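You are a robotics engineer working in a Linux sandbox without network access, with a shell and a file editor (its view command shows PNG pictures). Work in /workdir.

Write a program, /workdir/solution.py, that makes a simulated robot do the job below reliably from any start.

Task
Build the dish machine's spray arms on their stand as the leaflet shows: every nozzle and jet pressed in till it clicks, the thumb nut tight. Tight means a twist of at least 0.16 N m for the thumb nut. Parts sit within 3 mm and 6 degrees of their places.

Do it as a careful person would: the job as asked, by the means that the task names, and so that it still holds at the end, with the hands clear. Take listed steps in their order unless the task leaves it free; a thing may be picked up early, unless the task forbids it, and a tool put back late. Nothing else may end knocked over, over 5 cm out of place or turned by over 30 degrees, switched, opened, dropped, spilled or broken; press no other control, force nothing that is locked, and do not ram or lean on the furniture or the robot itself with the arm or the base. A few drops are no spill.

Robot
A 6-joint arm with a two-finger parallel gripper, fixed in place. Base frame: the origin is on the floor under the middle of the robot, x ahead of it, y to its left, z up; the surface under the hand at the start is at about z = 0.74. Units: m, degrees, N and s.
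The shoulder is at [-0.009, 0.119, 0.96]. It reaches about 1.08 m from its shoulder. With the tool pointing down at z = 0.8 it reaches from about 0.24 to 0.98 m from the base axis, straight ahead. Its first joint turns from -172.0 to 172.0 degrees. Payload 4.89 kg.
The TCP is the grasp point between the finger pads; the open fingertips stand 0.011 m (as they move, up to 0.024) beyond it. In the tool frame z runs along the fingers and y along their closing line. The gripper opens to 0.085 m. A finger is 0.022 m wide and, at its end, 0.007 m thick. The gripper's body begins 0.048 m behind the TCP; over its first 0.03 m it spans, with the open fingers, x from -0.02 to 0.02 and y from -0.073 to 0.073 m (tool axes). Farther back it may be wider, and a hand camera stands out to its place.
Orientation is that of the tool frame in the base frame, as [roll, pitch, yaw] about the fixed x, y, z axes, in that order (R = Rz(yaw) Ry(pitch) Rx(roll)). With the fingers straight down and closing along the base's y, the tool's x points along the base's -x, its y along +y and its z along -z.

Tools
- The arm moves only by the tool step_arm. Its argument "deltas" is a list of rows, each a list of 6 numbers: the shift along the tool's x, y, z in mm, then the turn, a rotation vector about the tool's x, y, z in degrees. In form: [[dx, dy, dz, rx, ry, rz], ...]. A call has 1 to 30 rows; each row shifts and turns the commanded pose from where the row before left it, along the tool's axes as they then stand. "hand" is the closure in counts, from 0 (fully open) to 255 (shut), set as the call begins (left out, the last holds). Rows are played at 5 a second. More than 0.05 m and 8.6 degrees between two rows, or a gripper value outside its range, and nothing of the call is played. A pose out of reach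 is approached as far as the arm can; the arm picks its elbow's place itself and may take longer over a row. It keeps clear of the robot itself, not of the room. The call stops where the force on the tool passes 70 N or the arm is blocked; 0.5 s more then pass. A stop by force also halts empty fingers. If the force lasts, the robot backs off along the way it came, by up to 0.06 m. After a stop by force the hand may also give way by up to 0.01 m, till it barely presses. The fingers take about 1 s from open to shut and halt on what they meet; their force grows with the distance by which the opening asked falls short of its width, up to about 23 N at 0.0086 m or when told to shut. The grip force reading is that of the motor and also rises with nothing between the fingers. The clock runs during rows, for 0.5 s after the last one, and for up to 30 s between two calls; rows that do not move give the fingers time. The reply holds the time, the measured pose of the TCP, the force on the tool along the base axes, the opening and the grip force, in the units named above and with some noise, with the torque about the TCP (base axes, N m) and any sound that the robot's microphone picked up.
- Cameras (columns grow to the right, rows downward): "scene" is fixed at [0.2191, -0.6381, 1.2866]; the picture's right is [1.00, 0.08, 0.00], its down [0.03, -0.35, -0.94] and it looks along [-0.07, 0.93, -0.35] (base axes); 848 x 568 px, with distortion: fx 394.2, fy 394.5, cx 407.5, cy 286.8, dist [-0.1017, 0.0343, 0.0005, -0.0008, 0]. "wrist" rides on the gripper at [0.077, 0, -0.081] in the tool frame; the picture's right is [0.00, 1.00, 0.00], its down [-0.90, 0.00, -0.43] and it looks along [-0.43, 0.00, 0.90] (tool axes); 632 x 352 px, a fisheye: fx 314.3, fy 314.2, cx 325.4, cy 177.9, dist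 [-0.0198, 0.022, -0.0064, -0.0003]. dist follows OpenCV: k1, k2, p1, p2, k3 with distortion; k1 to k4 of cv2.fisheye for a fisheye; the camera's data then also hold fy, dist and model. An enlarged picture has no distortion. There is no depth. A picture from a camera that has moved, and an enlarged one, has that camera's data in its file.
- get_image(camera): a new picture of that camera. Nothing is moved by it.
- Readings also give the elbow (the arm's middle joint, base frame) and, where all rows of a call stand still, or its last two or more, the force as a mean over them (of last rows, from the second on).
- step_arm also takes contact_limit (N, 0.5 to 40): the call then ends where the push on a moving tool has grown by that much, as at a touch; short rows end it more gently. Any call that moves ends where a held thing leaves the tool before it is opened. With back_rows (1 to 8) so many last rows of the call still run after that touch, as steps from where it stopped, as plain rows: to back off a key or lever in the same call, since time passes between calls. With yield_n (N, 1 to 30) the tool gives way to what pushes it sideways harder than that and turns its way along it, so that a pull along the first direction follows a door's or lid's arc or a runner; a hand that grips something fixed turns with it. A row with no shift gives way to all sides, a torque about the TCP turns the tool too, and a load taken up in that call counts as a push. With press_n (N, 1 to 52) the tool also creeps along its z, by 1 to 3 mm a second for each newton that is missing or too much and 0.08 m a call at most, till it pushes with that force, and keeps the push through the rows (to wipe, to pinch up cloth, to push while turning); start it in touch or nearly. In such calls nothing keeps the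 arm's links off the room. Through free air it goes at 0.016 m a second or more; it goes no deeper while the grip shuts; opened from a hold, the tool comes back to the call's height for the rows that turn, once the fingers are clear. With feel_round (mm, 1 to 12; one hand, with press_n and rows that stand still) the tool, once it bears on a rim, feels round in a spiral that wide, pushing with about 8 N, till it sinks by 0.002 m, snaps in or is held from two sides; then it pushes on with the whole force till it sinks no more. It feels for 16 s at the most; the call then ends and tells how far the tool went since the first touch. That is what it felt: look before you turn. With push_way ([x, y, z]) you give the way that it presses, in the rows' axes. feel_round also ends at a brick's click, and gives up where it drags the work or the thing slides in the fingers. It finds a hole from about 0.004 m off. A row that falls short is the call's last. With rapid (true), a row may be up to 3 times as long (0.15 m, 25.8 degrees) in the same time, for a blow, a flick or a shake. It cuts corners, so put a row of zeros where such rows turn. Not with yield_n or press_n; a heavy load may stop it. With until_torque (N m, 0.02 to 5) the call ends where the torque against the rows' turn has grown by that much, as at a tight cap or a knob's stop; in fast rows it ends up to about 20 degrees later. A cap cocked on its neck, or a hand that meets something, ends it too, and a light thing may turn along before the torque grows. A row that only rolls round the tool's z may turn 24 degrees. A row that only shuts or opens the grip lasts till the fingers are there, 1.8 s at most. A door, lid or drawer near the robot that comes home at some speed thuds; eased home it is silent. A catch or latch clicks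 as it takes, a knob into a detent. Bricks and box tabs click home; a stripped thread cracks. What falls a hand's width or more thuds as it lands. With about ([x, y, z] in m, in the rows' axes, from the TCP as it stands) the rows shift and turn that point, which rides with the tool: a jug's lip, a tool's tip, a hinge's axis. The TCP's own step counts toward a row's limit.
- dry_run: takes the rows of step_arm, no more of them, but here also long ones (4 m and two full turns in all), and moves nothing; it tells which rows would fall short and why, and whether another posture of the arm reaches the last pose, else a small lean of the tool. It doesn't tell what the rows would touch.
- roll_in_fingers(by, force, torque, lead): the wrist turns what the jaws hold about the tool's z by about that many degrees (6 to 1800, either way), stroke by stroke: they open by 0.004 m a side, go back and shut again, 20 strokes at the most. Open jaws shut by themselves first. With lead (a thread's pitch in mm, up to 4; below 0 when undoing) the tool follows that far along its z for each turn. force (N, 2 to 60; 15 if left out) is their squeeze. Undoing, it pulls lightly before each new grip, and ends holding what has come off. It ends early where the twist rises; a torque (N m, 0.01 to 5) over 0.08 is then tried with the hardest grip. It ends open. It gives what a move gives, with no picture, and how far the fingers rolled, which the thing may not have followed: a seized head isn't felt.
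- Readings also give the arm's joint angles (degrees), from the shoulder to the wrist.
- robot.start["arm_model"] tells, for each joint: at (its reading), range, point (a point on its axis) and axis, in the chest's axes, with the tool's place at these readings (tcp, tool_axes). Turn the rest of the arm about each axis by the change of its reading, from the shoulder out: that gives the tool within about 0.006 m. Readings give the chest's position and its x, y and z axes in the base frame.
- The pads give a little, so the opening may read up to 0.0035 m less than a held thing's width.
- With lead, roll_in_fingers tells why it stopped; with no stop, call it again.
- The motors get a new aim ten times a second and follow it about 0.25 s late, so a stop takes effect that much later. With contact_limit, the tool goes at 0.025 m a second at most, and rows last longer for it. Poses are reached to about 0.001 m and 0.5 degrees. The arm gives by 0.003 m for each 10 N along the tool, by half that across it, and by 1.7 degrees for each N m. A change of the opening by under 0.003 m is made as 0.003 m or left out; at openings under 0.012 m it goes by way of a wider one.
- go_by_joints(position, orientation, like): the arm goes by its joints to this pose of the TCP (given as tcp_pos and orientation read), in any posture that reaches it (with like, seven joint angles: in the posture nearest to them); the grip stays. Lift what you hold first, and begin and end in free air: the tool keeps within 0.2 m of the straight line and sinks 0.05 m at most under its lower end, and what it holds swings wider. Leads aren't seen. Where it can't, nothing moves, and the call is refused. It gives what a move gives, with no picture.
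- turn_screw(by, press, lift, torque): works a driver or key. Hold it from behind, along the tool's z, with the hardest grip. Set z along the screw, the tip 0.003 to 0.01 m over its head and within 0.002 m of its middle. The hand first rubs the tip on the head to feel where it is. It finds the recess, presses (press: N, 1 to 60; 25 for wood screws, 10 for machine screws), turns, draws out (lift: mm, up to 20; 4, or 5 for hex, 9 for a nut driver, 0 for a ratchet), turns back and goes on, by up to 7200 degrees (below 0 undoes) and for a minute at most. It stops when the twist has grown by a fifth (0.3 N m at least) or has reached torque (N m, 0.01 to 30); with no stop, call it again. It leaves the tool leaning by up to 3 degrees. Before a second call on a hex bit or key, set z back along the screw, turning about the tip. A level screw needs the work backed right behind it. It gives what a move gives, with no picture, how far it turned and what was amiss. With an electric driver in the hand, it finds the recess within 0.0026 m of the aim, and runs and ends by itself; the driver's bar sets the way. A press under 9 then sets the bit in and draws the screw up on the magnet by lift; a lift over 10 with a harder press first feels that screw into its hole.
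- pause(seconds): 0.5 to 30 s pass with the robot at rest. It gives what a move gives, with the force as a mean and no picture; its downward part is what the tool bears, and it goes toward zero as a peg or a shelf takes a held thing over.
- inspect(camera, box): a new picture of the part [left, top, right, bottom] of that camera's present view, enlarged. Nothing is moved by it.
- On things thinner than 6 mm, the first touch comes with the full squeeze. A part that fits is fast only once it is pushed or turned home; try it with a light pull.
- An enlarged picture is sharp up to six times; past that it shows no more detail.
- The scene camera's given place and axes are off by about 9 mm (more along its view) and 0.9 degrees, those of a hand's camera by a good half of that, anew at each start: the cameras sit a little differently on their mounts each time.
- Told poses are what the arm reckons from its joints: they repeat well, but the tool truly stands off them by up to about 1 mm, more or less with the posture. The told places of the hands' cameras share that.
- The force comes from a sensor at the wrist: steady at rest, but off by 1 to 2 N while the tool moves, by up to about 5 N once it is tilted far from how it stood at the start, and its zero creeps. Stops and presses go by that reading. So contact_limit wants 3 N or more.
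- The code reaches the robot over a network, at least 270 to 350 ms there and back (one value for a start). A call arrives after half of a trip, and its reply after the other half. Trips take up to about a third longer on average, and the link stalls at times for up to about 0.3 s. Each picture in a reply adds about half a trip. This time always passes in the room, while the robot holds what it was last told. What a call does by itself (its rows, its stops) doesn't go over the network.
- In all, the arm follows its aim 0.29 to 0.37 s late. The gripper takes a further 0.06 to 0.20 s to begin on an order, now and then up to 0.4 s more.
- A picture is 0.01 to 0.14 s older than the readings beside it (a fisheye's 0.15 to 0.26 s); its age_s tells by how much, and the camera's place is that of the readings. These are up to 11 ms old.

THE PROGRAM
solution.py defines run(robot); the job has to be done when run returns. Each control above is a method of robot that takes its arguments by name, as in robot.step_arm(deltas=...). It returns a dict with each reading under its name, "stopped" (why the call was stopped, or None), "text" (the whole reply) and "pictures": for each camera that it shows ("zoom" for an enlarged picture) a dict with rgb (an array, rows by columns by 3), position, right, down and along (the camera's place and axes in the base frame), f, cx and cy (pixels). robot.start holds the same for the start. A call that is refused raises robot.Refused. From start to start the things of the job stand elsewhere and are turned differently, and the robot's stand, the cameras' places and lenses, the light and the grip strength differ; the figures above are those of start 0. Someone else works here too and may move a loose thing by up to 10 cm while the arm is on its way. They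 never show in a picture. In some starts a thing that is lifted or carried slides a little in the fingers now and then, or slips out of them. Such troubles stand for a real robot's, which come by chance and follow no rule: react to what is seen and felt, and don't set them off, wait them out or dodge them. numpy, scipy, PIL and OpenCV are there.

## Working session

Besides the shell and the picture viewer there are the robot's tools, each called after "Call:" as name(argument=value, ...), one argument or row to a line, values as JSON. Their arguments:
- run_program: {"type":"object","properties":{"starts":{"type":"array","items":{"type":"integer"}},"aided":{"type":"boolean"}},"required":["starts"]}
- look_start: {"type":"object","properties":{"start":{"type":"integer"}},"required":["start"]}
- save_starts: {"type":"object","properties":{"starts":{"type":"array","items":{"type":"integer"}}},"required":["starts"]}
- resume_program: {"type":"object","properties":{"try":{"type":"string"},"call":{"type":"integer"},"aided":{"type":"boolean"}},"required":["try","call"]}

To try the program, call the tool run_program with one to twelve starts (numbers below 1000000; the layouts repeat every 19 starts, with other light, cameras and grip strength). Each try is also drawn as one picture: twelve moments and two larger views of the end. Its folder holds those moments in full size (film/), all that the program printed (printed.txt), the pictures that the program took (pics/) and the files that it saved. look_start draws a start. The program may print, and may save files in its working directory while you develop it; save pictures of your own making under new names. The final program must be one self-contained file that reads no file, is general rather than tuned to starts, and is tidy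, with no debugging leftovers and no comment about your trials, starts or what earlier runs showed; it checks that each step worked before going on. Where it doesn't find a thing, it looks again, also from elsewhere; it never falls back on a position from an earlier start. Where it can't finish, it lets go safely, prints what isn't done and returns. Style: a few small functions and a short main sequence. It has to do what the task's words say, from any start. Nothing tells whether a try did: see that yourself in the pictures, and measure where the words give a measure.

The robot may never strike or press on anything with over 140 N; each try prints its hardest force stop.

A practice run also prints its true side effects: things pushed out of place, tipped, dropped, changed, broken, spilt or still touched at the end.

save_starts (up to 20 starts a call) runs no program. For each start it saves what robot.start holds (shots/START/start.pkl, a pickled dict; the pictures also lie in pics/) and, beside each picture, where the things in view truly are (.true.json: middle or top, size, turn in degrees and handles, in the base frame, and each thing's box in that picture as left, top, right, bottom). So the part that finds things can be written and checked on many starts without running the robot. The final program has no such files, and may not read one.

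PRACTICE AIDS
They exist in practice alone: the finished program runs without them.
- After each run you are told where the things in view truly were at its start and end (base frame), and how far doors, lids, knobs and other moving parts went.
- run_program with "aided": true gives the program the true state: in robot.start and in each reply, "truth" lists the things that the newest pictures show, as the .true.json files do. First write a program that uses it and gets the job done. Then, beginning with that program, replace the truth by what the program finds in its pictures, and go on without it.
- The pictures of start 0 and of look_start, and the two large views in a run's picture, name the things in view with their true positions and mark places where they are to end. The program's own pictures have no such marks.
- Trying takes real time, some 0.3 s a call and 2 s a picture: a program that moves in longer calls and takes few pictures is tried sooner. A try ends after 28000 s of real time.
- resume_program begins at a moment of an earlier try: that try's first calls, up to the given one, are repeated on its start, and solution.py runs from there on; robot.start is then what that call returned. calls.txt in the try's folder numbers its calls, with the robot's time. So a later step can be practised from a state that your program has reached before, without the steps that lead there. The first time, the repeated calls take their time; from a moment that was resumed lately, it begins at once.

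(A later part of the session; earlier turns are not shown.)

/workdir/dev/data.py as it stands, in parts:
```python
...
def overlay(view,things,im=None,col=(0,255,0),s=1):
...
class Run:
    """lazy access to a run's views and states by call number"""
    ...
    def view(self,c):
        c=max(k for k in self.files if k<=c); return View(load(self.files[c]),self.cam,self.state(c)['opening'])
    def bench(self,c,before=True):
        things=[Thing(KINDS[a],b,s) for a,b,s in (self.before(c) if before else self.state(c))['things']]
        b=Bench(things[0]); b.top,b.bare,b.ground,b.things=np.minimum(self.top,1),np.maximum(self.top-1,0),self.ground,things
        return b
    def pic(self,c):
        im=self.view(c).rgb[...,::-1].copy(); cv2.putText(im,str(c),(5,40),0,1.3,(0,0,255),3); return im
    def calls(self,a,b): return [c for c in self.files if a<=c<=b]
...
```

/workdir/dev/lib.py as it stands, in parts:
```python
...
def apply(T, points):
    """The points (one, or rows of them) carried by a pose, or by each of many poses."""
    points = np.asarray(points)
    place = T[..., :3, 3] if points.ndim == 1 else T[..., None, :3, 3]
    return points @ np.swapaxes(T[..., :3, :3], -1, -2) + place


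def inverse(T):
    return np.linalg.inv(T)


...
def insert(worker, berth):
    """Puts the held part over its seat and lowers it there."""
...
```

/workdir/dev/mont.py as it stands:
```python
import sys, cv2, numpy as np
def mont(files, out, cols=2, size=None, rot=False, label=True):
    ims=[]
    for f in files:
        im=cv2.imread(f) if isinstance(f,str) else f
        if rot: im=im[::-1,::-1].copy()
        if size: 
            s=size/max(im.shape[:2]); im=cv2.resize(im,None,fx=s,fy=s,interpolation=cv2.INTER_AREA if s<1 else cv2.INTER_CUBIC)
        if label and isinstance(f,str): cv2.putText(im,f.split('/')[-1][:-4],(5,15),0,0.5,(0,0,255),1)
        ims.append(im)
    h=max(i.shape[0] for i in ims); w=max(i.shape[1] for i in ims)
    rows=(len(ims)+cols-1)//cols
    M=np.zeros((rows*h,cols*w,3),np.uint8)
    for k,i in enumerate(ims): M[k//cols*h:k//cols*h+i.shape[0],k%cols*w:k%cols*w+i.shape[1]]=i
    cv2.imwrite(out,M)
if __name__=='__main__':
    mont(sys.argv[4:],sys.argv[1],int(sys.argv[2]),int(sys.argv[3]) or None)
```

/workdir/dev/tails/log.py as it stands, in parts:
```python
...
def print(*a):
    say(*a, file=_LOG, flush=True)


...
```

Call:
run_program(
  starts=[50,51,52,53,54,55,56,42,44,47],
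)

```text
start 50: the program ran to its end; ended at 1489 s after 527 calls; force stops 0; side effects: none; picture: runs/029_start50/film.png
truly, at the start (base frame, m): wash arm middle [0.486, 0.425, 0.751], turned 42.0 degrees; rinse arm middle [0.51, 0.599, 0.748], turned -116.0 degrees; thrust bearing middle [0.729, -0.132, 0.745], turned -77.0 degrees; spacer sleeve middle [0.776, 0.168, 0.757], turned -57.0 degrees; top washer middle [0.837, 0.251, 0.744], turned 157.0 degrees; wash nozzle middle [1.003, 0.107, 0.75], turned 179.0 degrees; wash nozzle middle [0.88, -0.08, 0.75], turned 111.0 degrees; wash nozzle middle [0.659, -0.07, 0.75], turned 8.0 degrees; wash nozzle middle [1.016, 0.029, 0.75], turned -67.0 degrees; wash nozzle middle [0.863, -0.038, 0.758], turned 11.0 degrees; wash nozzle middle [0.59, 0.139, 0.75], turned 101.0 degrees; rinse jet middle [0.852, -0.136, 0.748], turned 83.0 degrees; rinse jet middle [0.749, 0.273, 0.748], turned -138.0 degrees; rinse jet middle [0.904, 0.228, 0.748], turned 94.0 degrees; rinse jet middle [0.602, -0.015, 0.748], turned 99.0 degrees; thumb nut middle [0.657, 0.105, 0.749], turned -103.0 degrees
truly, at the end (base frame, m): wash arm middle [0.615, 0.262, 0.781], turned -45.0 degrees; rinse arm middle [0.615, 0.262, 0.834], turned -135.0 degrees; thrust bearing middle [0.616, 0.262, 0.765], turned -74.0 degrees; spacer sleeve middle [0.615, 0.261, 0.809], turned -61.0 degrees; top washer middle [0.615, 0.261, 0.847], turned 158.0 degrees; wash nozzle middle [0.714, 0.163, 0.795], turned -63.0 degrees; wash nozzle middle [0.547, 0.329, 0.795], turned 71.0 degrees; wash nozzle middle [0.65, 0.227, 0.795], turned -11.0 degrees; wash nozzle middle [0.682, 0.195, 0.796], turned -93.0 degrees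; wash nozzle middle [0.515, 0.36, 0.795], turned 27.0 degrees; wash nozzle middle [0.579, 0.297, 0.796], turned 90.0 degrees; rinse jet middle [0.653, 0.301, 0.846], turned -26.0 degrees; rinse jet middle [0.577, 0.224, 0.846], turned -125.0 degrees; rinse jet middle [0.683, 0.33, 0.846], turned -46.0 degrees; rinse jet middle [0.547, 0.195, 0.846], turned -30.0 degrees; thumb nut middle [0.615, 0.262, 0.861], turned -105.0 degrees
done 16 troubles 0 | The spray arms are built.

start 51: the program ran to its end; ended at 1704 s after 608 calls; force stops 0; side effects: none; picture: runs/029_start51/film.png
truly, at the start (base frame, m): wash arm middle [0.286, 0.346, 0.751], turned -129.0 degrees; rinse arm middle [0.111, 0.453, 0.748], turned -97.0 degrees; thrust bearing middle [0.626, 0.201, 0.745], turned 10.0 degrees; spacer sleeve middle [0.784, -0.112, 0.757], turned 145.0 degrees; top washer middle [0.435, 0.01, 0.744], turned -149.0 degrees; wash nozzle middle [0.512, 0.15, 0.756], turned 67.0 degrees; wash nozzle middle [0.517, 0.041, 0.75], turned -7.0 degrees; wash nozzle middle [0.517, -0.123, 0.75], turned 124.0 degrees; wash nozzle middle [0.711, -0.164, 0.75], turned 28.0 degrees; wash nozzle middle [0.855, -0.056, 0.75], turned 177.0 degrees; wash nozzle middle [0.727, 0.158, 0.75], turned 60.0 degrees; rinse jet middle [0.502, -0.001, 0.748], turned -43.0 degrees; rinse jet middle [0.546, -0.016, 0.75], turned 135.0 degrees; rinse jet middle [0.708, 0.214, 0.748], turned -66.0 degrees; rinse jet middle [0.453, 0.073, 0.748], turned 22.0 degrees; thumb nut middle [0.902, 0.045, 0.749], turned 104.0 degrees
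truly, at the end (base frame, m): wash arm middle [0.474, 0.19, 0.781], turned -45.0 degrees; rinse arm middle [0.474, 0.19, 0.834], turned -135.0 degrees; spacer sleeve middle [0.473, 0.19, 0.809], turned 139.0 degrees; top washer middle [0.473, 0.191, 0.847], turned -121.0 degrees; wash nozzle middle [0.509, 0.155, 0.796], turned 19.0 degrees; wash nozzle middle [0.407, 0.257, 0.795], turned 59.0 degrees; wash nozzle middle [0.541, 0.123, 0.795], turned 120.0 degrees; wash nozzle middle [0.375, 0.289, 0.795], turned 120.0 degrees; wash nozzle middle [0.573, 0.092, 0.795], turned -61.0 degrees; wash nozzle middle [0.438, 0.225, 0.796], turned 69.0 degrees; rinse jet middle [0.512, 0.229, 0.846], turned -41.0 degrees; rinse jet middle [0.406, 0.123, 0.846], turned -75.0 degrees; rinse jet middle [0.542, 0.258, 0.846], turned -114.0 degrees; rinse jet middle [0.435, 0.152, 0.846], turned -16.0 degrees; thumb nut middle [0.474, 0.191, 0.861], turned 105.0 degrees; spray arm leaflet middle [0.733, 0.421, 0.873], turned -47.0 degrees
done 16 troubles 8 | The spray arms are built.

start 52: the program ran to its end; ended at 617 s after 191 calls; force stops 0; side effects: none; picture: runs/029_start52/film.png
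truly, at the start (base frame, m): wash arm middle [0.378, 0.577, 0.751], turned -149.0 degrees; rinse arm middle [0.259, 0.676, 0.748], turned -136.0 degrees; thrust bearing middle [0.601, 0.469, 0.752], turned 136.0 degrees; spacer sleeve middle [0.605, 0.247, 0.757], turned -93.0 degrees; top washer middle [0.433, 0.278, 0.744], turned 52.0 degrees; wash nozzle middle [0.721, 0.275, 0.75], turned -171.0 degrees; wash nozzle middle [0.66, 0.398, 0.75], turned 112.0 degrees; wash nozzle middle [0.727, 0.19, 0.758], turned 105.0 degrees; wash nozzle middle [0.892, 0.152, 0.75], turned 57.0 degrees; wash nozzle middle [0.582, 0.122, 0.75], turned -77.0 degrees; wash nozzle middle [0.695, -0.009, 0.75], turned 32.0 degrees; rinse jet middle [0.644, 0.009, 0.748], turned -139.0 degrees; rinse jet middle [0.555, 0.273, 0.748], turned 33.0 degrees; rinse jet middle [0.739, 0.383, 0.748], turned 65.0 degrees; rinse jet middle [0.61, 0.331, 0.754], turned 133.0 degrees; thumb nut middle [0.957, 0.351, 0.749], turned -159.0 degrees
truly, at the end (base frame, m): wash arm middle [0.378, 0.577, 0.751], turned -149.0 degrees; rinse arm middle [0.259, 0.676, 0.748], turned -136.0 degrees; thrust bearing middle [0.601, 0.469, 0.752], turned 136.0 degrees; spacer sleeve middle [0.605, 0.247, 0.757], turned -93.0 degrees; top washer middle [0.433, 0.278, 0.744], turned 52.0 degrees; wash nozzle middle [0.721, 0.275, 0.75], turned -171.0 degrees; wash nozzle middle [0.66, 0.398, 0.75], turned 112.0 degrees; wash nozzle middle [0.727, 0.19, 0.758], turned 105.0 degrees; wash nozzle middle [0.892, 0.152, 0.75], turned 57.0 degrees; wash nozzle middle [0.582, 0.122, 0.75], turned -77.0 degrees; wash nozzle middle [0.695, -0.009, 0.75], turned 32.0 degrees; rinse jet middle [0.644, 0.009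, 0.748], turned -139.0 degrees; rinse jet middle [0.555, 0.273, 0.748], turned 33.0 degrees; rinse jet middle [0.739, 0.383, 0.748], turned 65.0 degrees; rinse jet middle [0.388, 0.411, 0.748], turned -30.0 degrees; thumb nut middle [0.957, 0.351, 0.749], turned -159.0 degrees
done 0 troubles 10 | Stopped, as the thrust bearing could not be fitted. Not done: thrust bearing, wash arm, wash nozzle, spacer sleeve, rinse arm, rinse jet, top washer,

start 53: the program ran to its end; ended at 1487 s after 523 calls; force stops 0; side effects: none; picture: runs/029_start53/film.png
truly, at the start (base frame, m): wash arm middle [0.639, 0.358, 0.751], turned 115.0 degrees; rinse arm middle [0.243, 0.577, 0.748], turned 14.0 degrees; thrust bearing middle [0.616, -0.079, 0.745], turned -10.0 degrees; spacer sleeve middle [0.573, -0.019, 0.757], turned -170.0 degrees; top washer middle [0.38, 0.246, 0.744], turned 150.0 degrees; wash nozzle middle [0.793, -0.015, 0.75], turned -33.0 degrees; wash nozzle middle [0.805, -0.061, 0.75], turned -25.0 degrees; wash nozzle middle [0.846, 0.078, 0.758], turned 44.0 degrees; wash nozzle middle [0.577, 0.059, 0.75], turned 46.0 degrees; wash nozzle middle [0.542, 0.141, 0.75], turned -66.0 degrees; wash nozzle middle [0.898, 0.201, 0.75], turned -99.0 degrees; rinse jet middle [0.913, 0.081, 0.748], turned -11.0 degrees; rinse jet middle [0.541, 0.25, 0.754], turned 27.0 degrees; rinse jet middle [0.912, 0.159, 0.748], turned -101.0 degrees; rinse jet middle [0.506, 0.161, 0.748], turned -28.0 degrees; thumb nut middle [0.714, 0.065, 0.757], turned -51.0 degrees
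truly, at the end (base frame, m): wash arm middle [0.51, 0.297, 0.781], turned 135.0 degrees; rinse arm middle [0.508, 0.297, 0.834], turned 45.0 degrees; thrust bearing middle [0.509, 0.297, 0.765], turned -74.0 degrees; spacer sleeve middle [0.51, 0.297, 0.809], turned -169.0 degrees; top washer middle [0.509, 0.297, 0.847], turned 154.0 degrees; wash nozzle middle [0.443, 0.364, 0.795], turned 59.0 degrees; wash nozzle middle [0.545, 0.262, 0.795], turned -18.0 degrees; wash nozzle middle [0.474, 0.332, 0.795], turned 74.0 degrees; wash nozzle middle [0.609, 0.198, 0.795], turned 29.0 degrees; wash nozzle middle [0.411, 0.396, 0.795], turned -12.0 degrees; wash nozzle middle [0.577, 0.23, 0.795], turned -16.0 degrees; rinse jet middle [0.546, 0.335, 0.846], turned -11.0 degrees; rinse jet middle [0.47, 0.259, 0.846], turned -50.0 degrees; rinse jet middle [0.576, 0.365, 0.846], turned -34.0 degrees; rinse jet middle [0.441, 0.229, 0.846], turned -45.0 degrees; thumb nut middle [0.509, 0.297, 0.861], turned -45.0 degrees
done 16 troubles 2 | The spray arms are built.

start 54: the program ran to its end; ended at 1460 s after 520 calls; force stops 0; side effects: none; picture: runs/029_start54/film.png
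truly, at the start (base frame, m): wash arm middle [0.272, 0.63, 0.751], turned 109.0 degrees; rinse arm middle [0.092, 0.609, 0.748], turned -55.0 degrees; thrust bearing middle [0.716, -0.05, 0.745], turned -98.0 degrees; spacer sleeve middle [0.439, 0.207, 0.757], turned 91.0 degrees; top washer middle [0.651, 0.262, 0.744], turned 22.0 degrees; wash nozzle middle [0.593, 0.365, 0.75], turned 93.0 degrees; wash nozzle middle [0.583, 0.212, 0.75], turned -149.0 degrees; wash nozzle middle [0.542, 0.2, 0.756], turned 49.0 degrees; wash nozzle middle [0.703, 0.236, 0.75], turned 160.0 degrees; wash nozzle middle [0.799, 0.038, 0.75], turned -42.0 degrees; wash nozzle middle [0.715, 0.284, 0.75], turned -114.0 degrees; rinse jet middle [0.482, 0.048, 0.748], turned 162.0 degrees; rinse jet middle [0.424, 0.041, 0.748], turned 88.0 degrees; rinse jet middle [0.666, -0.089, 0.748], turned 105.0 degrees; rinse jet middle [0.502, -0.063, 0.748], turned -61.0 degrees; thumb nut middle [0.476, -0.018, 0.749], turned -117.0 degrees
truly, at the end (base frame, m): wash arm middle [0.439, 0.298, 0.781], turned 135.0 degrees; rinse arm middle [0.438, 0.297, 0.834], turned -135.0 degrees; spacer sleeve middle [0.438, 0.298, 0.809], turned 95.0 degrees; top washer middle [0.438, 0.298, 0.847], turned 84.0 degrees; wash nozzle middle [0.371, 0.365, 0.795], turned 70.0 degrees; wash nozzle middle [0.506, 0.231, 0.795], turned -76.0 degrees; wash nozzle middle [0.474, 0.262, 0.795], turned -12.0 degrees; wash nozzle middle [0.538, 0.199, 0.795], turned -119.0 degrees; wash nozzle middle [0.403, 0.333, 0.795], turned 91.0 degrees; wash nozzle middle [0.339, 0.397, 0.795], turned -160.0 degrees; rinse jet middle [0.506, 0.364, 0.846], turned 96.0 degrees; rinse jet middle [0.399, 0.259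, 0.846], turned -18.0 degrees; rinse jet middle [0.476, 0.335, 0.846], turned 90.0 degrees; rinse jet middle [0.37, 0.229, 0.846], turned -60.0 degrees; thumb nut middle [0.438, 0.297, 0.861], turned -116.0 degrees
done 16 troubles 1 | The spray arms are built.

start 55: the program ran to its end; ended at 1454 s after 522 calls; force stops 0; side effects: none; picture: runs/029_start55/film.png
truly, at the start (base frame, m): wash arm middle [0.398, 0.387, 0.751], turned 37.0 degrees; rinse arm middle [0.285, 0.456, 0.748], turned -153.0 degrees; thrust bearing middle [0.614, 0.095, 0.745], turned 168.0 degrees; spacer sleeve middle [1.029, -0.01, 0.757], turned -18.0 degrees; top washer middle [0.94, 0.025, 0.752], turned -126.0 degrees; wash nozzle middle [0.477, 0.23, 0.75], turned -25.0 degrees; wash nozzle middle [0.927, -0.063, 0.75], turned -60.0 degrees; wash nozzle middle [0.622, -0.006, 0.75], turned -44.0 degrees; wash nozzle middle [0.579, 0.329, 0.75], turned -61.0 degrees; wash nozzle middle [0.73, 0.064, 0.75], turned -138.0 degrees; wash nozzle middle [0.87, 0.204, 0.75], turned -75.0 degrees; rinse jet middle [0.684, 0.076, 0.748], turned -113.0 degrees; rinse jet middle [0.897, 0.124, 0.748], turned -137.0 degrees; rinse jet middle [0.757, 0.205, 0.748], turned 37.0 degrees; rinse jet middle [0.739, 0.13, 0.748], turned 143.0 degrees; thumb nut middle [0.578, 0.043, 0.749], turned -110.0 degrees
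truly, at the end (base frame, m): wash arm middle [0.58, 0.226, 0.781], turned -45.0 degrees; rinse arm middle [0.58, 0.227, 0.834], turned -135.0 degrees; spacer sleeve middle [0.579, 0.226, 0.809], turned -20.0 degrees; top washer middle [0.58, 0.227, 0.847], turned -114.0 degrees; wash nozzle middle [0.678, 0.127, 0.795], turned 55.0 degrees; wash nozzle middle [0.544, 0.261, 0.795], turned -178.0 degrees; wash nozzle middle [0.647, 0.159, 0.795], turned -31.0 degrees; wash nozzle middle [0.512, 0.293, 0.796], turned 47.0 degrees; wash nozzle middle [0.481, 0.325, 0.795], turned 179.0 degrees; wash nozzle middle [0.615, 0.191, 0.795], turned 1.0 degrees; rinse jet middle [0.618, 0.265, 0.846], turned -57.0 degrees; rinse jet middle [0.648, 0.295, 0.846], turned -17.0 degrees; rinse jet middle [0.512, 0.159, 0.846], turned -62.0 degrees; rinse jet middle [0.542, 0.189, 0.846], turned -132.0 degrees; thumb nut middle [0.58, 0.226, 0.861], turned -105.0 degrees
done 16 troubles 2 | The spray arms are built.

start 56: the program ran to its end; ended at 2048 s after 791 calls; force stops 0; side effects: none; picture: runs/029_start56/film.png
truly, at the start (base frame, m): wash arm middle [0.49, 0.312, 0.751], turned -67.0 degrees; rinse arm middle [0.487, 0.677, 0.748], turned 25.0 degrees; thrust bearing middle [0.699, 0.063, 0.745], turned 142.0 degrees; spacer sleeve middle [0.827, 0.227, 0.757], turned -110.0 degrees; top washer middle [0.729, 0.291, 0.744], turned 172.0 degrees; wash nozzle middle [0.977, 0.037, 0.75], turned -102.0 degrees; wash nozzle middle [0.61, 0.07, 0.75], turned -63.0 degrees; wash nozzle middle [1.026, 0.141, 0.75], turned 22.0 degrees; wash nozzle middle [0.85, -0.044, 0.758], turned -76.0 degrees; wash nozzle middle [0.921, -0.068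, 0.75], turned 137.0 degrees; wash nozzle middle [0.808, -0.102, 0.75], turned -43.0 degrees; rinse jet middle [0.767, 0.114, 0.748], turned 15.0 degrees; rinse jet middle [0.763, -0.047, 0.748], turned -125.0 degrees; rinse jet middle [1.022, 0.05, 0.748], turned 111.0 degrees; rinse jet middle [0.662, 0.114, 0.748], turned 168.0 degrees; thumb nut middle [0.719, 0.141, 0.749], turned 32.0 degrees
truly, at the end (base frame, m): wash arm middle [0.651, 0.297, 0.781], turned -45.0 degrees; rinse arm middle [0.651, 0.297, 0.834], turned 45.0 degrees; spacer sleeve middle [0.651, 0.297, 0.809], turned -104.0 degrees; top washer middle [0.65, 0.296, 0.847], turned -172.0 degrees; wash nozzle middle [0.75, 0.198, 0.795], turned -153.0 degrees; wash nozzle middle [0.584, 0.364, 0.795], turned -177.0 degrees; wash nozzle middle [0.718, 0.23, 0.795], turned -121.0 degrees; wash nozzle middle [0.687, 0.261, 0.796], turned -32.0 degrees; wash nozzle middle [0.552, 0.396, 0.796], turned 72.0 degrees; wash nozzle middle [0.616, 0.332, 0.796], turned 74.0 degrees; rinse jet middle [0.689, 0.336, 0.846], turned -180.0 degrees; rinse jet middle [0.584, 0.229, 0.846], turned -120.0 degrees; rinse jet middle [0.719, 0.366, 0.846], turned -61.0 degrees; rinse jet middle [0.613, 0.259, 0.846], turned 158.0 degrees; thumb nut middle [0.65, 0.297, 0.861], turned 49.0 degrees
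done 16 troubles 2 | The spray arms are built.

start 42: the program ran to its end; ended at 1596 s after 592 calls; force stops 0; side effects: none; picture: runs/029_start42/film.png
truly, at the start (base frame, m): wash arm middle [0.332, 0.485, 0.751], turned 45.0 degrees; rinse arm middle [0.204, 0.607, 0.748], turned 92.0 degrees; thrust bearing middle [0.407, 0.209, 0.752], turned 74.0 degrees; spacer sleeve middle [0.668, 0.277, 0.757], turned -87.0 degrees; top washer middle [0.562, -0.085, 0.744], turned -67.0 degrees; wash nozzle middle [0.627, -0.031, 0.758], turned -14.0 degrees; wash nozzle middle [0.559, 0.285, 0.75], turned 167.0 degrees; wash nozzle middle [0.753, 0.217, 0.753], turned 57.0 degrees; wash nozzle middle [0.41, 0.057, 0.75], turned 1.0 degrees; wash nozzle middle [0.819, 0.191, 0.75], turned 24.0 degrees; wash nozzle middle [0.664, -0.006, 0.758], turned -85.0 degrees; rinse jet middle [0.484, 0.349, 0.748], turned 172.0 degrees; rinse jet middle [0.675, 0.205, 0.748], turned -95.0 degrees; rinse jet middle [0.842, 0.113, 0.748], turned -115.0 degrees; rinse jet middle [0.494, -0.014, 0.748], turned -179.0 degrees; thumb nut middle [0.736, -0.1, 0.749], turned -130.0 degrees
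truly, at the end (base frame, m): wash arm middle [0.474, 0.262, 0.781], turned 135.0 degrees; rinse arm middle [0.474, 0.261, 0.834], turned 45.0 degrees; spacer sleeve middle [0.473, 0.262, 0.809], turned -91.0 degrees; top washer middle [0.474, 0.262, 0.847], turned -73.0 degrees; wash nozzle middle [0.509, 0.227, 0.795], turned -12.0 degrees; wash nozzle middle [0.406, 0.329, 0.796], turned -179.0 degrees; wash nozzle middle [0.541, 0.195, 0.795], turned 33.0 degrees; wash nozzle middle [0.374, 0.361, 0.796], turned 14.0 degrees; wash nozzle middle [0.438, 0.298, 0.796], turned 91.0 degrees; wash nozzle middle [0.573, 0.164, 0.795], turned -59.0 degrees; rinse jet middle [0.513, 0.299, 0.846], turned 64.0 degrees; rinse jet middle [0.436, 0.223, 0.846], turned -59.0 degrees; rinse jet middle [0.406, 0.193, 0.846], turned -78.0 degrees; rinse jet middle [0.542, 0.329, 0.846], turned 88.0 degrees; thumb nut middle [0.474, 0.262, 0.861], turned -135.0 degrees
done 16 troubles 1 | The spray arms are built.

start 44: the program ran to its end; ended at 1569 s after 548 calls; force stops 0; side effects: none; picture: runs/029_start44/film.png
truly, at the start (base frame, m): wash arm middle [0.562, 0.218, 0.751], turned -63.0 degrees; rinse arm middle [0.583, -0.015, 0.748], turned -178.0 degrees; thrust bearing middle [0.742, -0.25, 0.745], turned 7.0 degrees; spacer sleeve middle [0.536, -0.389, 0.757], turned -150.0 degrees; top washer middle [0.595, -0.321, 0.75], turned -86.0 degrees; wash nozzle middle [0.607, -0.149, 0.75], turned -96.0 degrees; wash nozzle middle [0.532, -0.514, 0.758], turned 68.0 degrees; wash nozzle middle [0.506, -0.621, 0.75], turned -123.0 degrees; wash nozzle middle [0.662, -0.24, 0.75], turned -3.0 degrees; wash nozzle middle [0.703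, -0.639, 0.75], turned 20.0 degrees; wash nozzle middle [0.503, -0.237, 0.75], turned -44.0 degrees; rinse jet middle [0.598, -0.545, 0.756], turned 63.0 degrees; rinse jet middle [0.773, -0.454, 0.748], turned -58.0 degrees; rinse jet middle [0.385, -0.592, 0.748], turned 68.0 degrees; thumb nut middle [0.646, -0.654, 0.749], turned -90.0 degrees
truly, at the end (base frame, m): wash arm middle [0.569, -0.199, 0.781], turned -90.0 degrees; rinse arm middle [0.571, -0.2, 0.834], turned -180.0 degrees; spacer sleeve middle [0.57, -0.2, 0.809], turned -152.0 degrees; top washer middle [0.57, -0.2, 0.847], turned -103.0 degrees; wash nozzle middle [0.569, -0.149, 0.795], turned 16.0 degrees; wash nozzle middle [0.569, -0.249, 0.795], turned -12.0 degrees; wash nozzle middle [0.57, -0.059, 0.795], turned -15.0 degrees; wash nozzle middle [0.569, -0.339, 0.795], turned 16.0 degrees; wash nozzle middle [0.569, -0.294, 0.795], turned 14.0 degrees; wash nozzle middle [0.569, -0.104, 0.795], turned -177.0 degrees; rinse jet middle [0.667, -0.199, 0.846], turned -59.0 degrees; rinse jet middle [0.475, -0.201, 0.846], turned 145.0 degrees; rinse jet middle [0.625, -0.2, 0.846], turned -59.0 degrees; rinse jet middle [0.517, -0.2, 0.846], turned 98.0 degrees; thumb nut middle [0.57, -0.2, 0.861], turned -86.0 degrees
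done 16 troubles 0 | The spray arms are built.

start 47: the program ran to its end; ended at 1706 s after 590 calls; force stops 0; side effects: none; picture: runs/029_start47/film.png
truly, at the start (base frame, m): wash arm middle [0.439, 0.364, 0.751], turned 68.0 degrees; rinse arm middle [0.367, 0.538, 0.748], turned -140.0 degrees; thrust bearing middle [0.956, 0.087, 0.745], turned -150.0 degrees; spacer sleeve middle [0.602, 0.065, 0.757], turned 65.0 degrees; top washer middle [0.695, 0.24, 0.744], turned 156.0 degrees; wash nozzle middle [0.714, 0.323, 0.75], turned 20.0 degrees; wash nozzle middle [0.778, -0.167, 0.75], turned -26.0 degrees; wash nozzle middle [0.657, -0.102, 0.75], turned 165.0 degrees; wash nozzle middle [0.622, 0.13, 0.75], turned -148.0 degrees; wash nozzle middle [0.569, -0.046, 0.75], turned -55.0 degrees; wash nozzle middle [0.978, -0.012, 0.75], turned 76.0 degrees; rinse jet middle [0.71, 0.204, 0.748], turned 178.0 degrees; rinse jet middle [0.774, -0.031, 0.756], turned -37.0 degrees; rinse jet middle [0.948, -0.04, 0.748], turned 128.0 degrees; rinse jet middle [0.569, 0.201, 0.756], turned 175.0 degrees; thumb nut middle [0.434, 0.131, 0.749], turned 166.0 degrees
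truly, at the end (base frame, m): wash arm middle [0.579, 0.227, 0.781], turned 135.0 degrees; rinse arm middle [0.579, 0.226, 0.834], turned -135.0 degrees; thrust bearing middle [0.58, 0.227, 0.765], turned -146.0 degrees; spacer sleeve middle [0.58, 0.227, 0.809], turned 66.0 degrees; top washer middle [0.58, 0.226, 0.847], turned 176.0 degrees; wash nozzle middle [0.48, 0.325, 0.795], turned -76.0 degrees; wash nozzle middle [0.512, 0.294, 0.795], turned 60.0 degrees; wash nozzle middle [0.679, 0.128, 0.795], turned -116.0 degrees; wash nozzle middle [0.544, 0.262, 0.795], turned 121.0 degrees; wash nozzle middle [0.615, 0.192, 0.795], turned -62.0 degrees; wash nozzle middle [0.647, 0.16, 0.795], turned 75.0 degrees; rinse jet middle [0.511, 0.158, 0.846], turned -46.0 degrees; rinse jet middle [0.617, 0.265, 0.846], turned 60.0 degrees; rinse jet middle [0.647, 0.294, 0.846], turned -44.0 degrees; rinse jet middle [0.541, 0.188, 0.846], turned -75.0 degrees; thumb nut middle [0.58, 0.226, 0.861], turned -135.0 degrees
done 16 troubles 3 | The spray arms are built.
```

```bash
cd /workdir && cp solution.py dev/sol_029.py && cat runs/029_start52/trace.txt | cut -c1-200 | head -120
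```

```text
[17] sweep 
[53] survey -> stand [544.4 402.8 741. ] cam [  0.2  -0.5 -12.6] [-0.4 -0.  -0.4] counts [1, 1, 1, 1, 6, 1, 1, 4, 1, 1] cpu 33
[57] examine -> rinse jet [611.3 328.8 755.2] tilt 92 q0.92
[57] set_aside rinse jet
[57] take lean 13T cost 0.5 room 10 cover 11.0
[59] measure_again -> rinse jet [611.2 328.9 754.6] tilt 91 q0.92
[64] measure_in_hand -> mid [-1.4  0.2 18. ] slant 105.0 skew 0.1 q0.93 w16.0
[66] measure_in_hand -> mid [-1.5  0.2 17.8] slant 105.0 skew 0.3 q0.83 w16.0
[70] lay_down -> [384.4 410.8 749. ]
[74] examine -> thrust bearing [601.  469.  753.2] tilt 3 q0.81
[74] set_aside thrust bearing
Trying again, as there is no room to grip the thrust bearing.
[79] height_over_seat -> thrust bearing None
[83] examine -> thrust bearing [601.  468.9 753.2] tilt 4 q0.85
[83] set_aside thrust bearing
Trying again, as there is no room to grip the thrust bearing.
[88] height_over_seat -> thrust bearing None
[92] examine -> thrust bearing [601. 469. 753.] tilt 4 q0.78
[92] set_aside thrust bearing
Trying again, as there is no room to grip the thrust bearing.
[97] height_over_seat -> thrust bearing None
[97] sweep 
[119] examine -> thrust bearing [601.3 468.7 752.8] tilt 3 q0.86
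[119] set_aside thrust bearing
Trying again, as there is no room to grip the thrust bearing.
[124] height_over_seat -> thrust bearing None
[128] examine -> thrust bearing [601.4 468.8 753. ] tilt 4 q0.73
[128] set_aside thrust bearing
Trying again, as there is no room to grip the thrust bearing.
[133] height_over_seat -> thrust bearing None
[137] examine -> thrust bearing [601.2 469.  752.9] tilt 4 q0.79
[137] set_aside thrust bearing
Trying again, as there is no room to grip the thrust bearing.
[142] height_over_seat -> thrust bearing None
[146] examine -> thrust bearing [601.1 469.3 753.2] tilt 5 q0.82
[146] set_aside thrust bearing
Trying again, as there is no room to grip the thrust bearing.
[151] height_over_seat -> thrust bearing None
[151] sweep 
[171] examine -> thrust bearing [601.3 468.5 753.1] tilt 2 q0.86
[171] set_aside thrust bearing
Trying again, as there is no room to grip the thrust bearing.
[176] height_over_seat -> thrust bearing None
[180] examine -> thrust bearing [601.2 468.3 752.7] tilt 4 q0.78
[180] set_aside thrust bearing
Trying again, as there is no room to grip the thrust bearing.
[185] height_over_seat -> thrust bearing None
[189] examine -> thrust bearing [601.  469.1 753.3] tilt 4 q0.85
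[189] set_aside thrust bearing
Trying again, as there is no room to grip the thrust bearing.
Stopped, as the thrust bearing could not be fitted. Not done: thrust bearing, wash arm, wash nozzle, spacer sleeve, rinse arm, rinse jet, top washer, thumb nut.
```

```bash
cd /workdir && for s in 50 51 53 54 55 56 42 44 47; do echo "== $s"; grep -n -B3 "^Trying" runs/029_start$s/trace.txt | cut -c1-190; grep -c "heard" runs/029_start$s/trace.txt; grep "text:" runs/029_start$s/trace.txt | cut -c1-200; done
```

```text
== 50
9
== 51
46-[171] install -> DONE wash nozzle t 442 cpu 74
47-[175] examine -> wash nozzle [ 708.2 -165.1  750.7] tilt 91 q0.95
48-[175] take lean 31U cost 3.7 room 10 cover 9.0
49:Trying again, as the wash nozzle is not where it was.
--
84-[259]   push 20 {} moved [ 0.2  0.  -0.2] z 832.4 F [-3.4  0.3 19. ] 
85-[260] press_home -> ['snap']
86-[260] install -> DONE wash nozzle t 676 cpu 112
87:Trying again, as the wash nozzle is no longer there.
--
103-[300] take lean 21U cost 7.8 room 10 cover 9.0
104-[302] measure_again -> wash nozzle [856.7 -55.1 750.9] tilt 91 q0.98
105-[307] measure_in_hand -> mid [-6.6 -0.2 20.5] slant 67.2 skew -0.3 q0.99 w20.1
106:Trying again, as no clear way is within reach.
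107-  [308] step_arm n3 {} pos [869.8 -56.3 826.4] F [ 1.7 -0.5  0.9] T [0.03, 0.18, -0.02] w 0.0 stop stopped in row 3: the held thing left the tool; the commanded pose is now the measured 
108:Trying again, as no clear way is within reach.
109:Trying again, as no clear way is within reach.
110:Trying again, as a pose is out of reach.
111:Trying again, as a pose is out of reach.
--
203-[520] measure_again -> rinse jet [624.4 197.5 748.7] tilt 91 q0.97
204-[525] measure_in_hand -> mid [-4.4 -0.2 22.2] slant 67.9 skew 0.6 q0.96 w15.6
205-  [526] step_arm n22 {} pos [615.9 207.  822.1] F [ 1.  -0.7  1.3] T [0.06, 0.07, -0.04] w 0.0 stop stopped in row 6: the held thing left the tool; the commanded pose is now the measured
206:Trying again, as the arm did not get there (stopped in row 6: the held thing left the tool; the commanded pose is now the measured one).
7
== 53
48-[157] sink -> left 2.6 at [560.7 258.7] track [ 0.6 -0.3]
49-[157] work_in -> True lean 60T off [0.1 0.2 2.6] enough 3.6 F [ 1.6 -5.5  0.8]
50-[161] height_over_seat -> wash nozzle 8.3
51:Trying again, as no wash nozzle stands in the hole.
--
81-[228] examine -> wash nozzle [539.6 143.5 751. ] tilt 93 q0.86
82-[228] set_aside wash nozzle
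83-[228] take lean 42T cost 0.4 room 10 cover 9.0
84:Trying again, as the wash nozzle is not where it was.
7
== 54
106-[312] examine -> spacer sleeve [439.5 207.2 758.1] tilt 0 q0.78
107-[312] take lean 30T cost 0.1 room 10 cover 15.5
108-[315] measure_again -> spacer sleeve [439.6 207.1 758.2] tilt 0 q0.78
109:Trying again, as the spacer sleeve is not in the fingers.
8
== 55
54-[180] measure_again -> wash nozzle [578.1 331.2 750.9] tilt 91 q0.84
55-[185] measure_in_hand -> mid [-6.6 -0.2 20.8] slant 67.0 skew -0.3 q1.00 w19.9
56-  [186] step_arm n24 {} pos [552.9 332.1 830. ] F [0.4 1.1 0.7] T [-0.1, 0.08, 0.01] w 0.0 stop stopped in row 9: the held thing left the tool; the commanded pose is now the measured one
57:Trying again, as the arm did not get there (stopped in row 9: the held thing left the tool; the commanded pose is now the measured one).
--
98-[279] measure_again -> wash nozzle [475.8 227.5 751.6] tilt 89 q0.81
99-[284] measure_in_hand -> mid [-0.5 -0.2 17.1] slant 105.1 skew 0.1 q0.92 w19.9
100-  [285] step_arm n20 {} pos [356.1 392.3 813.1] F [0.4 0.2 1.3] T [0.03, 0.06, 0.0] w 0.0 stop stopped in row 9: the held thing left the tool; the commanded pose is now the measured one
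101:Trying again, as the arm did not get there (stopped in row 9: the held thing left the tool; the commanded pose is now the measured one).
8
== 56
20-[89] take lean 30T cost 1.4 room 10 cover 19.5
21-[91] measure_again -> wash arm [490.9 311.6 752.4] tilt 0 q0.00
22-  [95] step_arm n3 {} pos [483.  330.7 796.9] F [0.5 1.1 1. ] T [-0.01, 0.01, -0.12] w 9.2 stop stopped in row 3: the held thing left the tool; the commanded pose is now the measured one
23:Trying again, as the wash arm is not held by its sides.
--
114-[344] sink -> left 6.8 at [570.3 356.6] track [ 0.  -0.2]
115-[347] sink -> left 6.8 at [570.6 354.7] track [0.3 0.4]
116-[348] work_in -> False lean 67U off [ 0.7 -1.9  9.7] enough 5.4 F [-0.4  0.2  2.4]
117:Trying again, as the wash nozzle would not go in.
10
== 42
55-[194] install -> DONE wash nozzle t 459 cpu 66
56-[198] examine -> wash nozzle [664.8  -3.9 759.8] tilt 91 q0.90
57-[198] take lean 31U cost 3.7 room 10 cover 9.5
58:Trying again, as the wash nozzle is not where it was.
6
== 44
7
== 47
71-[218] install -> DONE wash nozzle t 586 cpu 93
72-[222] examine -> wash nozzle [977.9 -15.8 750.5] tilt 90 q0.97
73-[222] take lean 45U cost 4.5 room 10 cover 8.0
74:Trying again, as the wash nozzle is not where it was.
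75-[230] height_over_seat -> wash nozzle None
76:Trying again, as the wash nozzle is no longer there.
--
91-[266] set_aside wash nozzle
92-[266] take lean 0T cost 2.0 room 10 cover 12.0
93-[268] measure_again -> wash nozzle [712.1 321.5 750.9] tilt 91 q1.00
94:Trying again, as the wash nozzle does not sit well in the fingers.
8
```

```bash
cd /workdir && cat dev/data.py; ls runs/029_start52 | head -30; ls runs/029_start52/pics | sed -n 1,60p | tr '\n' ' '; grep "heard" runs/029_start50/trace.txt | cut -c1-220
```

```text
import sys, json, glob, pickle, cv2, numpy as np
sys.path.insert(0,'/workdir/dev')
import lib
from lib import *
from mont import mont
def load(path):
    path=path.replace('.png','')
    d=json.load(open(path+'.json'))
    for k in ('position','right','down','along'): d[k]=np.array(d[k],float)
    d['rgb']=cv2.imread(path+'.png')[...,::-1].copy()
    return d
def start_of(n): return pickle.load(open(f'/workdir/shots/{n}/start.pkl','rb'))
def tool_of(s): return pose(np.array(s['tcp_pos'])*1000, Rotation.from_euler('xyz',s['orientation'],degrees=True).as_matrix())
def survey(n):
    s=start_of(n); cam=Camera(s,tool_of(s))
    files=[f for r in ('009','010','011','012') for f in sorted(glob.glob(f'/workdir/runs/{r}_start{n}/pics/*zoom.png'))]
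    return [View(load(f),cam,85.0) for f in files]
def truth(n):
    out=[]
    for c in ('scene','wrist'):
        for t in json.load(open(f'/workdir/shots/{n}/pics/000_{c}.true.json'))['things']:
            if not any(t['name']==o['name'] and t['centre']==o['centre'] for o in out): out.append(t)
    return out
def overlay(view,things,im=None,col=(0,255,0),s=1):
    if im is None: im=cv2.resize(view.rgb[...,::-1],None,fx=s,fy=s,interpolation=cv2.INTER_CUBIC)
    for t in things:
        for solid in t.solids:
            px=(view.project(solid)+0.5)*s-0.5
            if np.abs(px).max()>5000: continue
            cv2.polylines(im,[cv2.convexHull(np.round(px*16).astype(np.int32))],True,col,1,cv2.LINE_AA,4)
        for m in t.kind.marks:
            px=(view.project(apply(t.pose,m))+0.5)*s-0.5
            if np.abs(px).max()>5000: continue
            cv2.polylines(im,[np.round(px*16).astype(np.int32)],True,(255,0,255),1,cv2.LINE_AA,4)
    return im
def run_views(folder, n=None):
    n=int(folder.split('start')[-1].strip('/')) if n is None else n
    s=start_of(n%19)
    cam=Camera(s,tool_of(s))
    files=sorted(glob.glob(f'{folder}/pics/*zoom.png'),key=lambda f:int(f.split('/')[-1].split('_')[0]))
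    vs=[View(load(f),cam,85.0) for f in files]
    for v,f in zip(vs,files): v.name=f.split('/')[-1][:3]
    return vs
def rv(T): return np.round(Rotation.from_matrix(T[:3,:3]).as_rotvec(degrees=True),2)
KINDS={k.name:k for k in (STAND,SPINDLE,BOARD,LEAFLET,*ORDER)}
def run_pics(folder):
    """views of a run by call number, with that run's calibration"""
    vs=run_views(folder)
    calls=[int(l.split()[0]) for l in open(folder+'/calls.txt') if 'inspect' in l]
    try:
        e,g,top,ground,th=pickle.load(open(folder+'/bench.pkl','rb'))
        vs[0].camera.error,vs[0].camera.gain=e,g
    except FileNotFoundError: th=[]
    return dict(zip(calls,vs)),[Thing(KINDS[a],b) for a,b in th]
def dots(im,view,pts,col=(0,255,0),s=1):
    for u,v in (view.project(pts)+0.5)*s-0.5:
        if abs(u)<3000 and abs(v)<3000: cv2.circle(im,(int(u*16),int(v*16)),12,col,-1,cv2.LINE_AA,4)

class Run:
    """lazy access to a run's views and states by call number"""
    def __init__(self,folder):
        self.folder=folder=glob.glob(f'/workdir/runs/{folder}')[0]; n=int(folder.split('start')[-1])
        self.start=start_of(n%19); self.cam=Camera(self.start,tool_of(self.start))
        files=sorted(glob.glob(f'{folder}/pics/*zoom.png'),key=lambda f:int(f.split('/')[-1].split('_')[0]))
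        self.files=dict(zip([int(l.split()[0]) for l in open(folder+'/calls.txt') if 'inspect' in l],files))
        self.cam.error,self.cam.gain,self.top,self.ground,_=pickle.load(open(folder+'/bench.pkl','rb'))
        self.states=pickle.load(open(folder+'/states.pkl','rb')); self.kin=Kinematics(self.start)
    def state(self,c): return self.states[min(k for k in self.states if k>=c)]
    def before(self,c): return self.states[max(k for k in self.states if k<c)]
    def view(self,c):
        c=max(k for k in self.files if k<=c); return View(load(self.files[c]),self.cam,self.state(c)['opening'])
    def bench(self,c,before=True):
        things=[Thing(KINDS[a],b,s) for a,b,s in (self.before(c) if before else self.state(c))['things']]
        b=Bench(things[0]); b.top,b.bare,b.ground,b.things=np.minimum(self.top,1),np.maximum(self.top-1,0),self.ground,things
        return b
    def pic(self,c):
        im=self.view(c).rgb[...,::-1].copy(); cv2.putText(im,str(c),(5,40),0,1.3,(0,0,255),3); return im
    def calls(self,a,b): return [c for c in self.files if a<=c<=b]
np.set_printoptions(precision=1,suppress=True,linewidth=200)
b119.pkl
b128.pkl
b137.pkl
b146.pkl
b171.pkl
b180.pkl
b189.pkl
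b57.pkl
b74.pkl
b83.pkl
b92.pkl
bench.pkl
calls.txt
film
film.png
o_064_hand.png
o_066_hand.png
pics
printed.txt
solution.py
states.pkl
trace.txt
000_scene.json 000_scene.png 000_wrist.json 000_wrist.png 001_zoom.json 001_zoom.png 004_zoom.json 004_zoom.png 006_zoom.json 006_zoom.png 009_zoom.json 009_zoom.png 012_zoom.json 012_zoom.png 014_zoom.json 014_zoom.png 017_zoom.json 017_zoom.png 026_zoom.json 026_zoom.png 027_zoom.json 027_zoom.png 030_zoom.json 030_zoom.png 031_zoom.json 031_zoom.png 033_zoom.json 033_zoom.png 034_zoom.json 034_zoom.png 037_zoom.json 037_zoom.png 038_zoom.json 038_zoom.png 040_zoom.json 040_zoom.png 041_zoom.json 041_zoom.png 044_zoom.json 044_zoom.png 046_zoom.json 046_zoom.png 049_zoom.json 049_zoom.png 051_zoom.json 051_zoom.png 054_zoom.json 054_zoom.png 056_zoom.json 056_zoom.png 059_zoom.json 059_zoom.png 061_zoom.json 061_zoom.png 064_zoom.json 064_zoom.png 066_zoom.json 066_zoom.png 069_zoom.json 069_zoom.png [144]   push 20 {} moved [ 0.   0.4 -5.1] z 832.7 F [-5.2 -1.2 20.8] heard: snap
[169]   push 20 {} moved [ 0.2  0.  -5.4] z 833.0 F [-2.9  1.2 19.2] heard: snap
[196]   push 20 {} moved [ 0.1  0.4 -5.5] z 832.7 F [-4.3 -1.2 20.3] heard: snap
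[220]   push 20 {} moved [-0.8  0.1 -7.2] z 832.8 F [-5.2 -0.2 18.5] heard: snap
[326]   push 20 {} moved [-0.1 -0.6 -5.6] z 832.9 F [-3.7 -2.3 19.9] heard: snap
[401]   push 20 {} moved [ 0.3 -0.3 -1.4] z 882.1 F [-3.6 -0.7 19.3] heard: snap
[425]   push 20 {} moved [ 0.   0.2 -1.5] z 882.0 F [-4.4 -1.6 19.9] heard: snap
[450]   push 20 {} moved [ 0.3  0.  -1.4] z 882.0 F [-4.1 -0.5 20.4] heard: snap
[473]   push 20 {} moved [-0.1 -0.1 -1.3] z 882.1 F [-4.5 -1.9 20.5] heard: snap
```

```bash
cd /workdir/dev && cat > /tmp/a.py <<'E'
import sys; sys.path.insert(0,'/workdir/dev')
from data import *
r=Run('029_start52')
ims=[r.pic(c) for c in r.calls(71,75)]+[r.pic(c) for c in r.calls(76,79)][:1]
b=r.bench(75)
v=r.view(74); ims.append(overlay(v,b.things))
mont(ims,'/workdir/v/a.png',2,(700,500))
for t in b.things: print(t.kind.name, apply(inverse(b.stand),t.middle))
print(b.stand)
E
python3 /tmp/a.py
```

```text
Traceback (most recent call last):
  File "/tmp/a.py", line 7, in <module>
    mont(ims,'/workdir/v/a.png',2,(700,500))
    ~~~~^^^^^^^^^^^^^^^^^^^^^^^^^^^^^^^^^^^^
  File "/workdir/dev/mont.py", line 8, in mont
    s=size/max(im.shape[:2]); im=cv2.resize(im,None,fx=s,fy=s,interpolation=cv2.INTER_AREA if s<1 else cv2.INTER_CUBIC)
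      ~~~~^~~~~~~~~~~~~~~~~~
TypeError: unsupported operand type(s) for /: 'tuple' and 'int'
```

View /workdir/v/a.png

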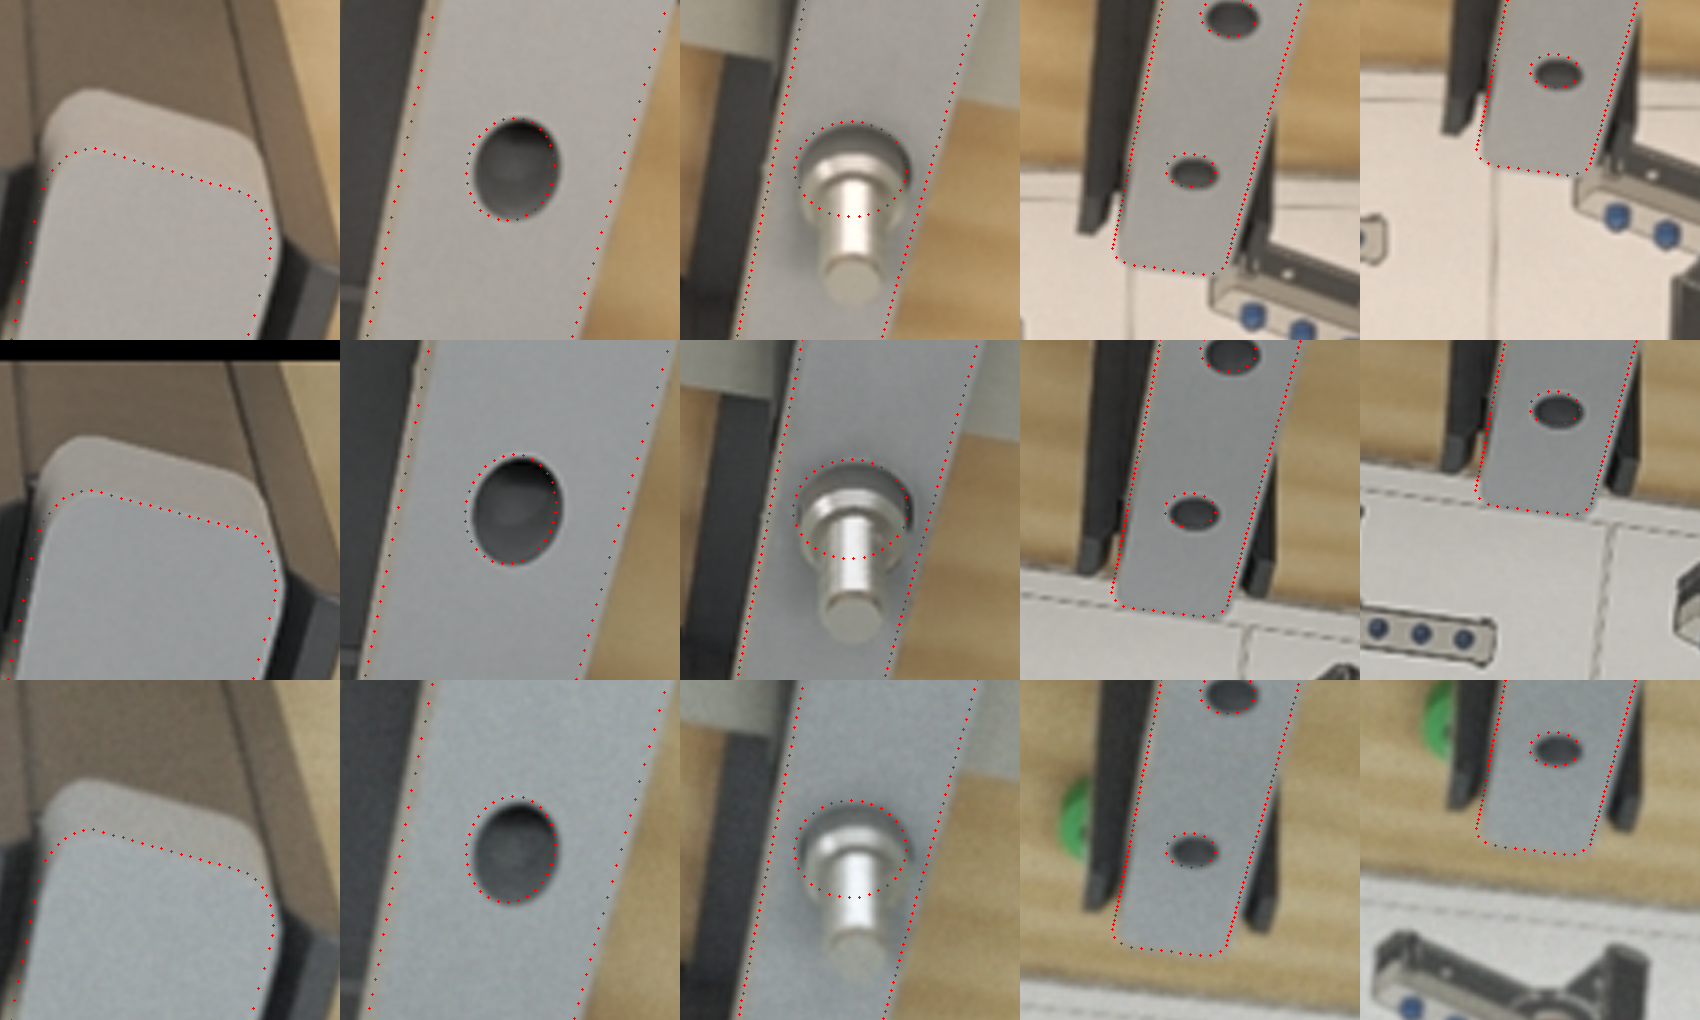

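```bash
cd /workdir/dev && sed -i 's/(700,500)/700/' /tmp/a.py && python3 /tmp/a.py
```

```text
stand [0. 0. 0.]
spindle [0. 0. 0.]
leaflet [ -26.  -199.     0.2]
nozzle board [-318.2    3.1    0. ]
wash arm [240.6  -5.4  11.1]
rinse arm [393.8   9.4   8. ]
thrust bearing [  6.9 -86.9  12.2]
wash nozzle [-86.8 -77.1  10. ]
spacer sleeve [-152.3   66.9   17.6]
rinse jet [-99.   87.    7.9]
wash nozzle [-217.2  -37.    10. ]
rinse jet [-153.2 -122.6    7.7]
wash nozzle [-280.3   19.2   17.8]
top washer [ -8.9 167.    4.5]
wash nozzle [-222.9  170.6    9.8]
wash nozzle [-396.8  186.3    9.9]
wash nozzle [-423.4  -67.     9.7]
rinse jet [-348.8  205.1    7.8]
thumb nut [-327.8 -255.6    9.2]
rinse jet [118.6 107.7   8. ]
[[ -0.7  -0.7  -0.  544.4]
 [  0.7  -0.7   0.  402.8]
 [ -0.   -0.    1.  741. ]
 [  0.    0.    0.    1. ]]
```

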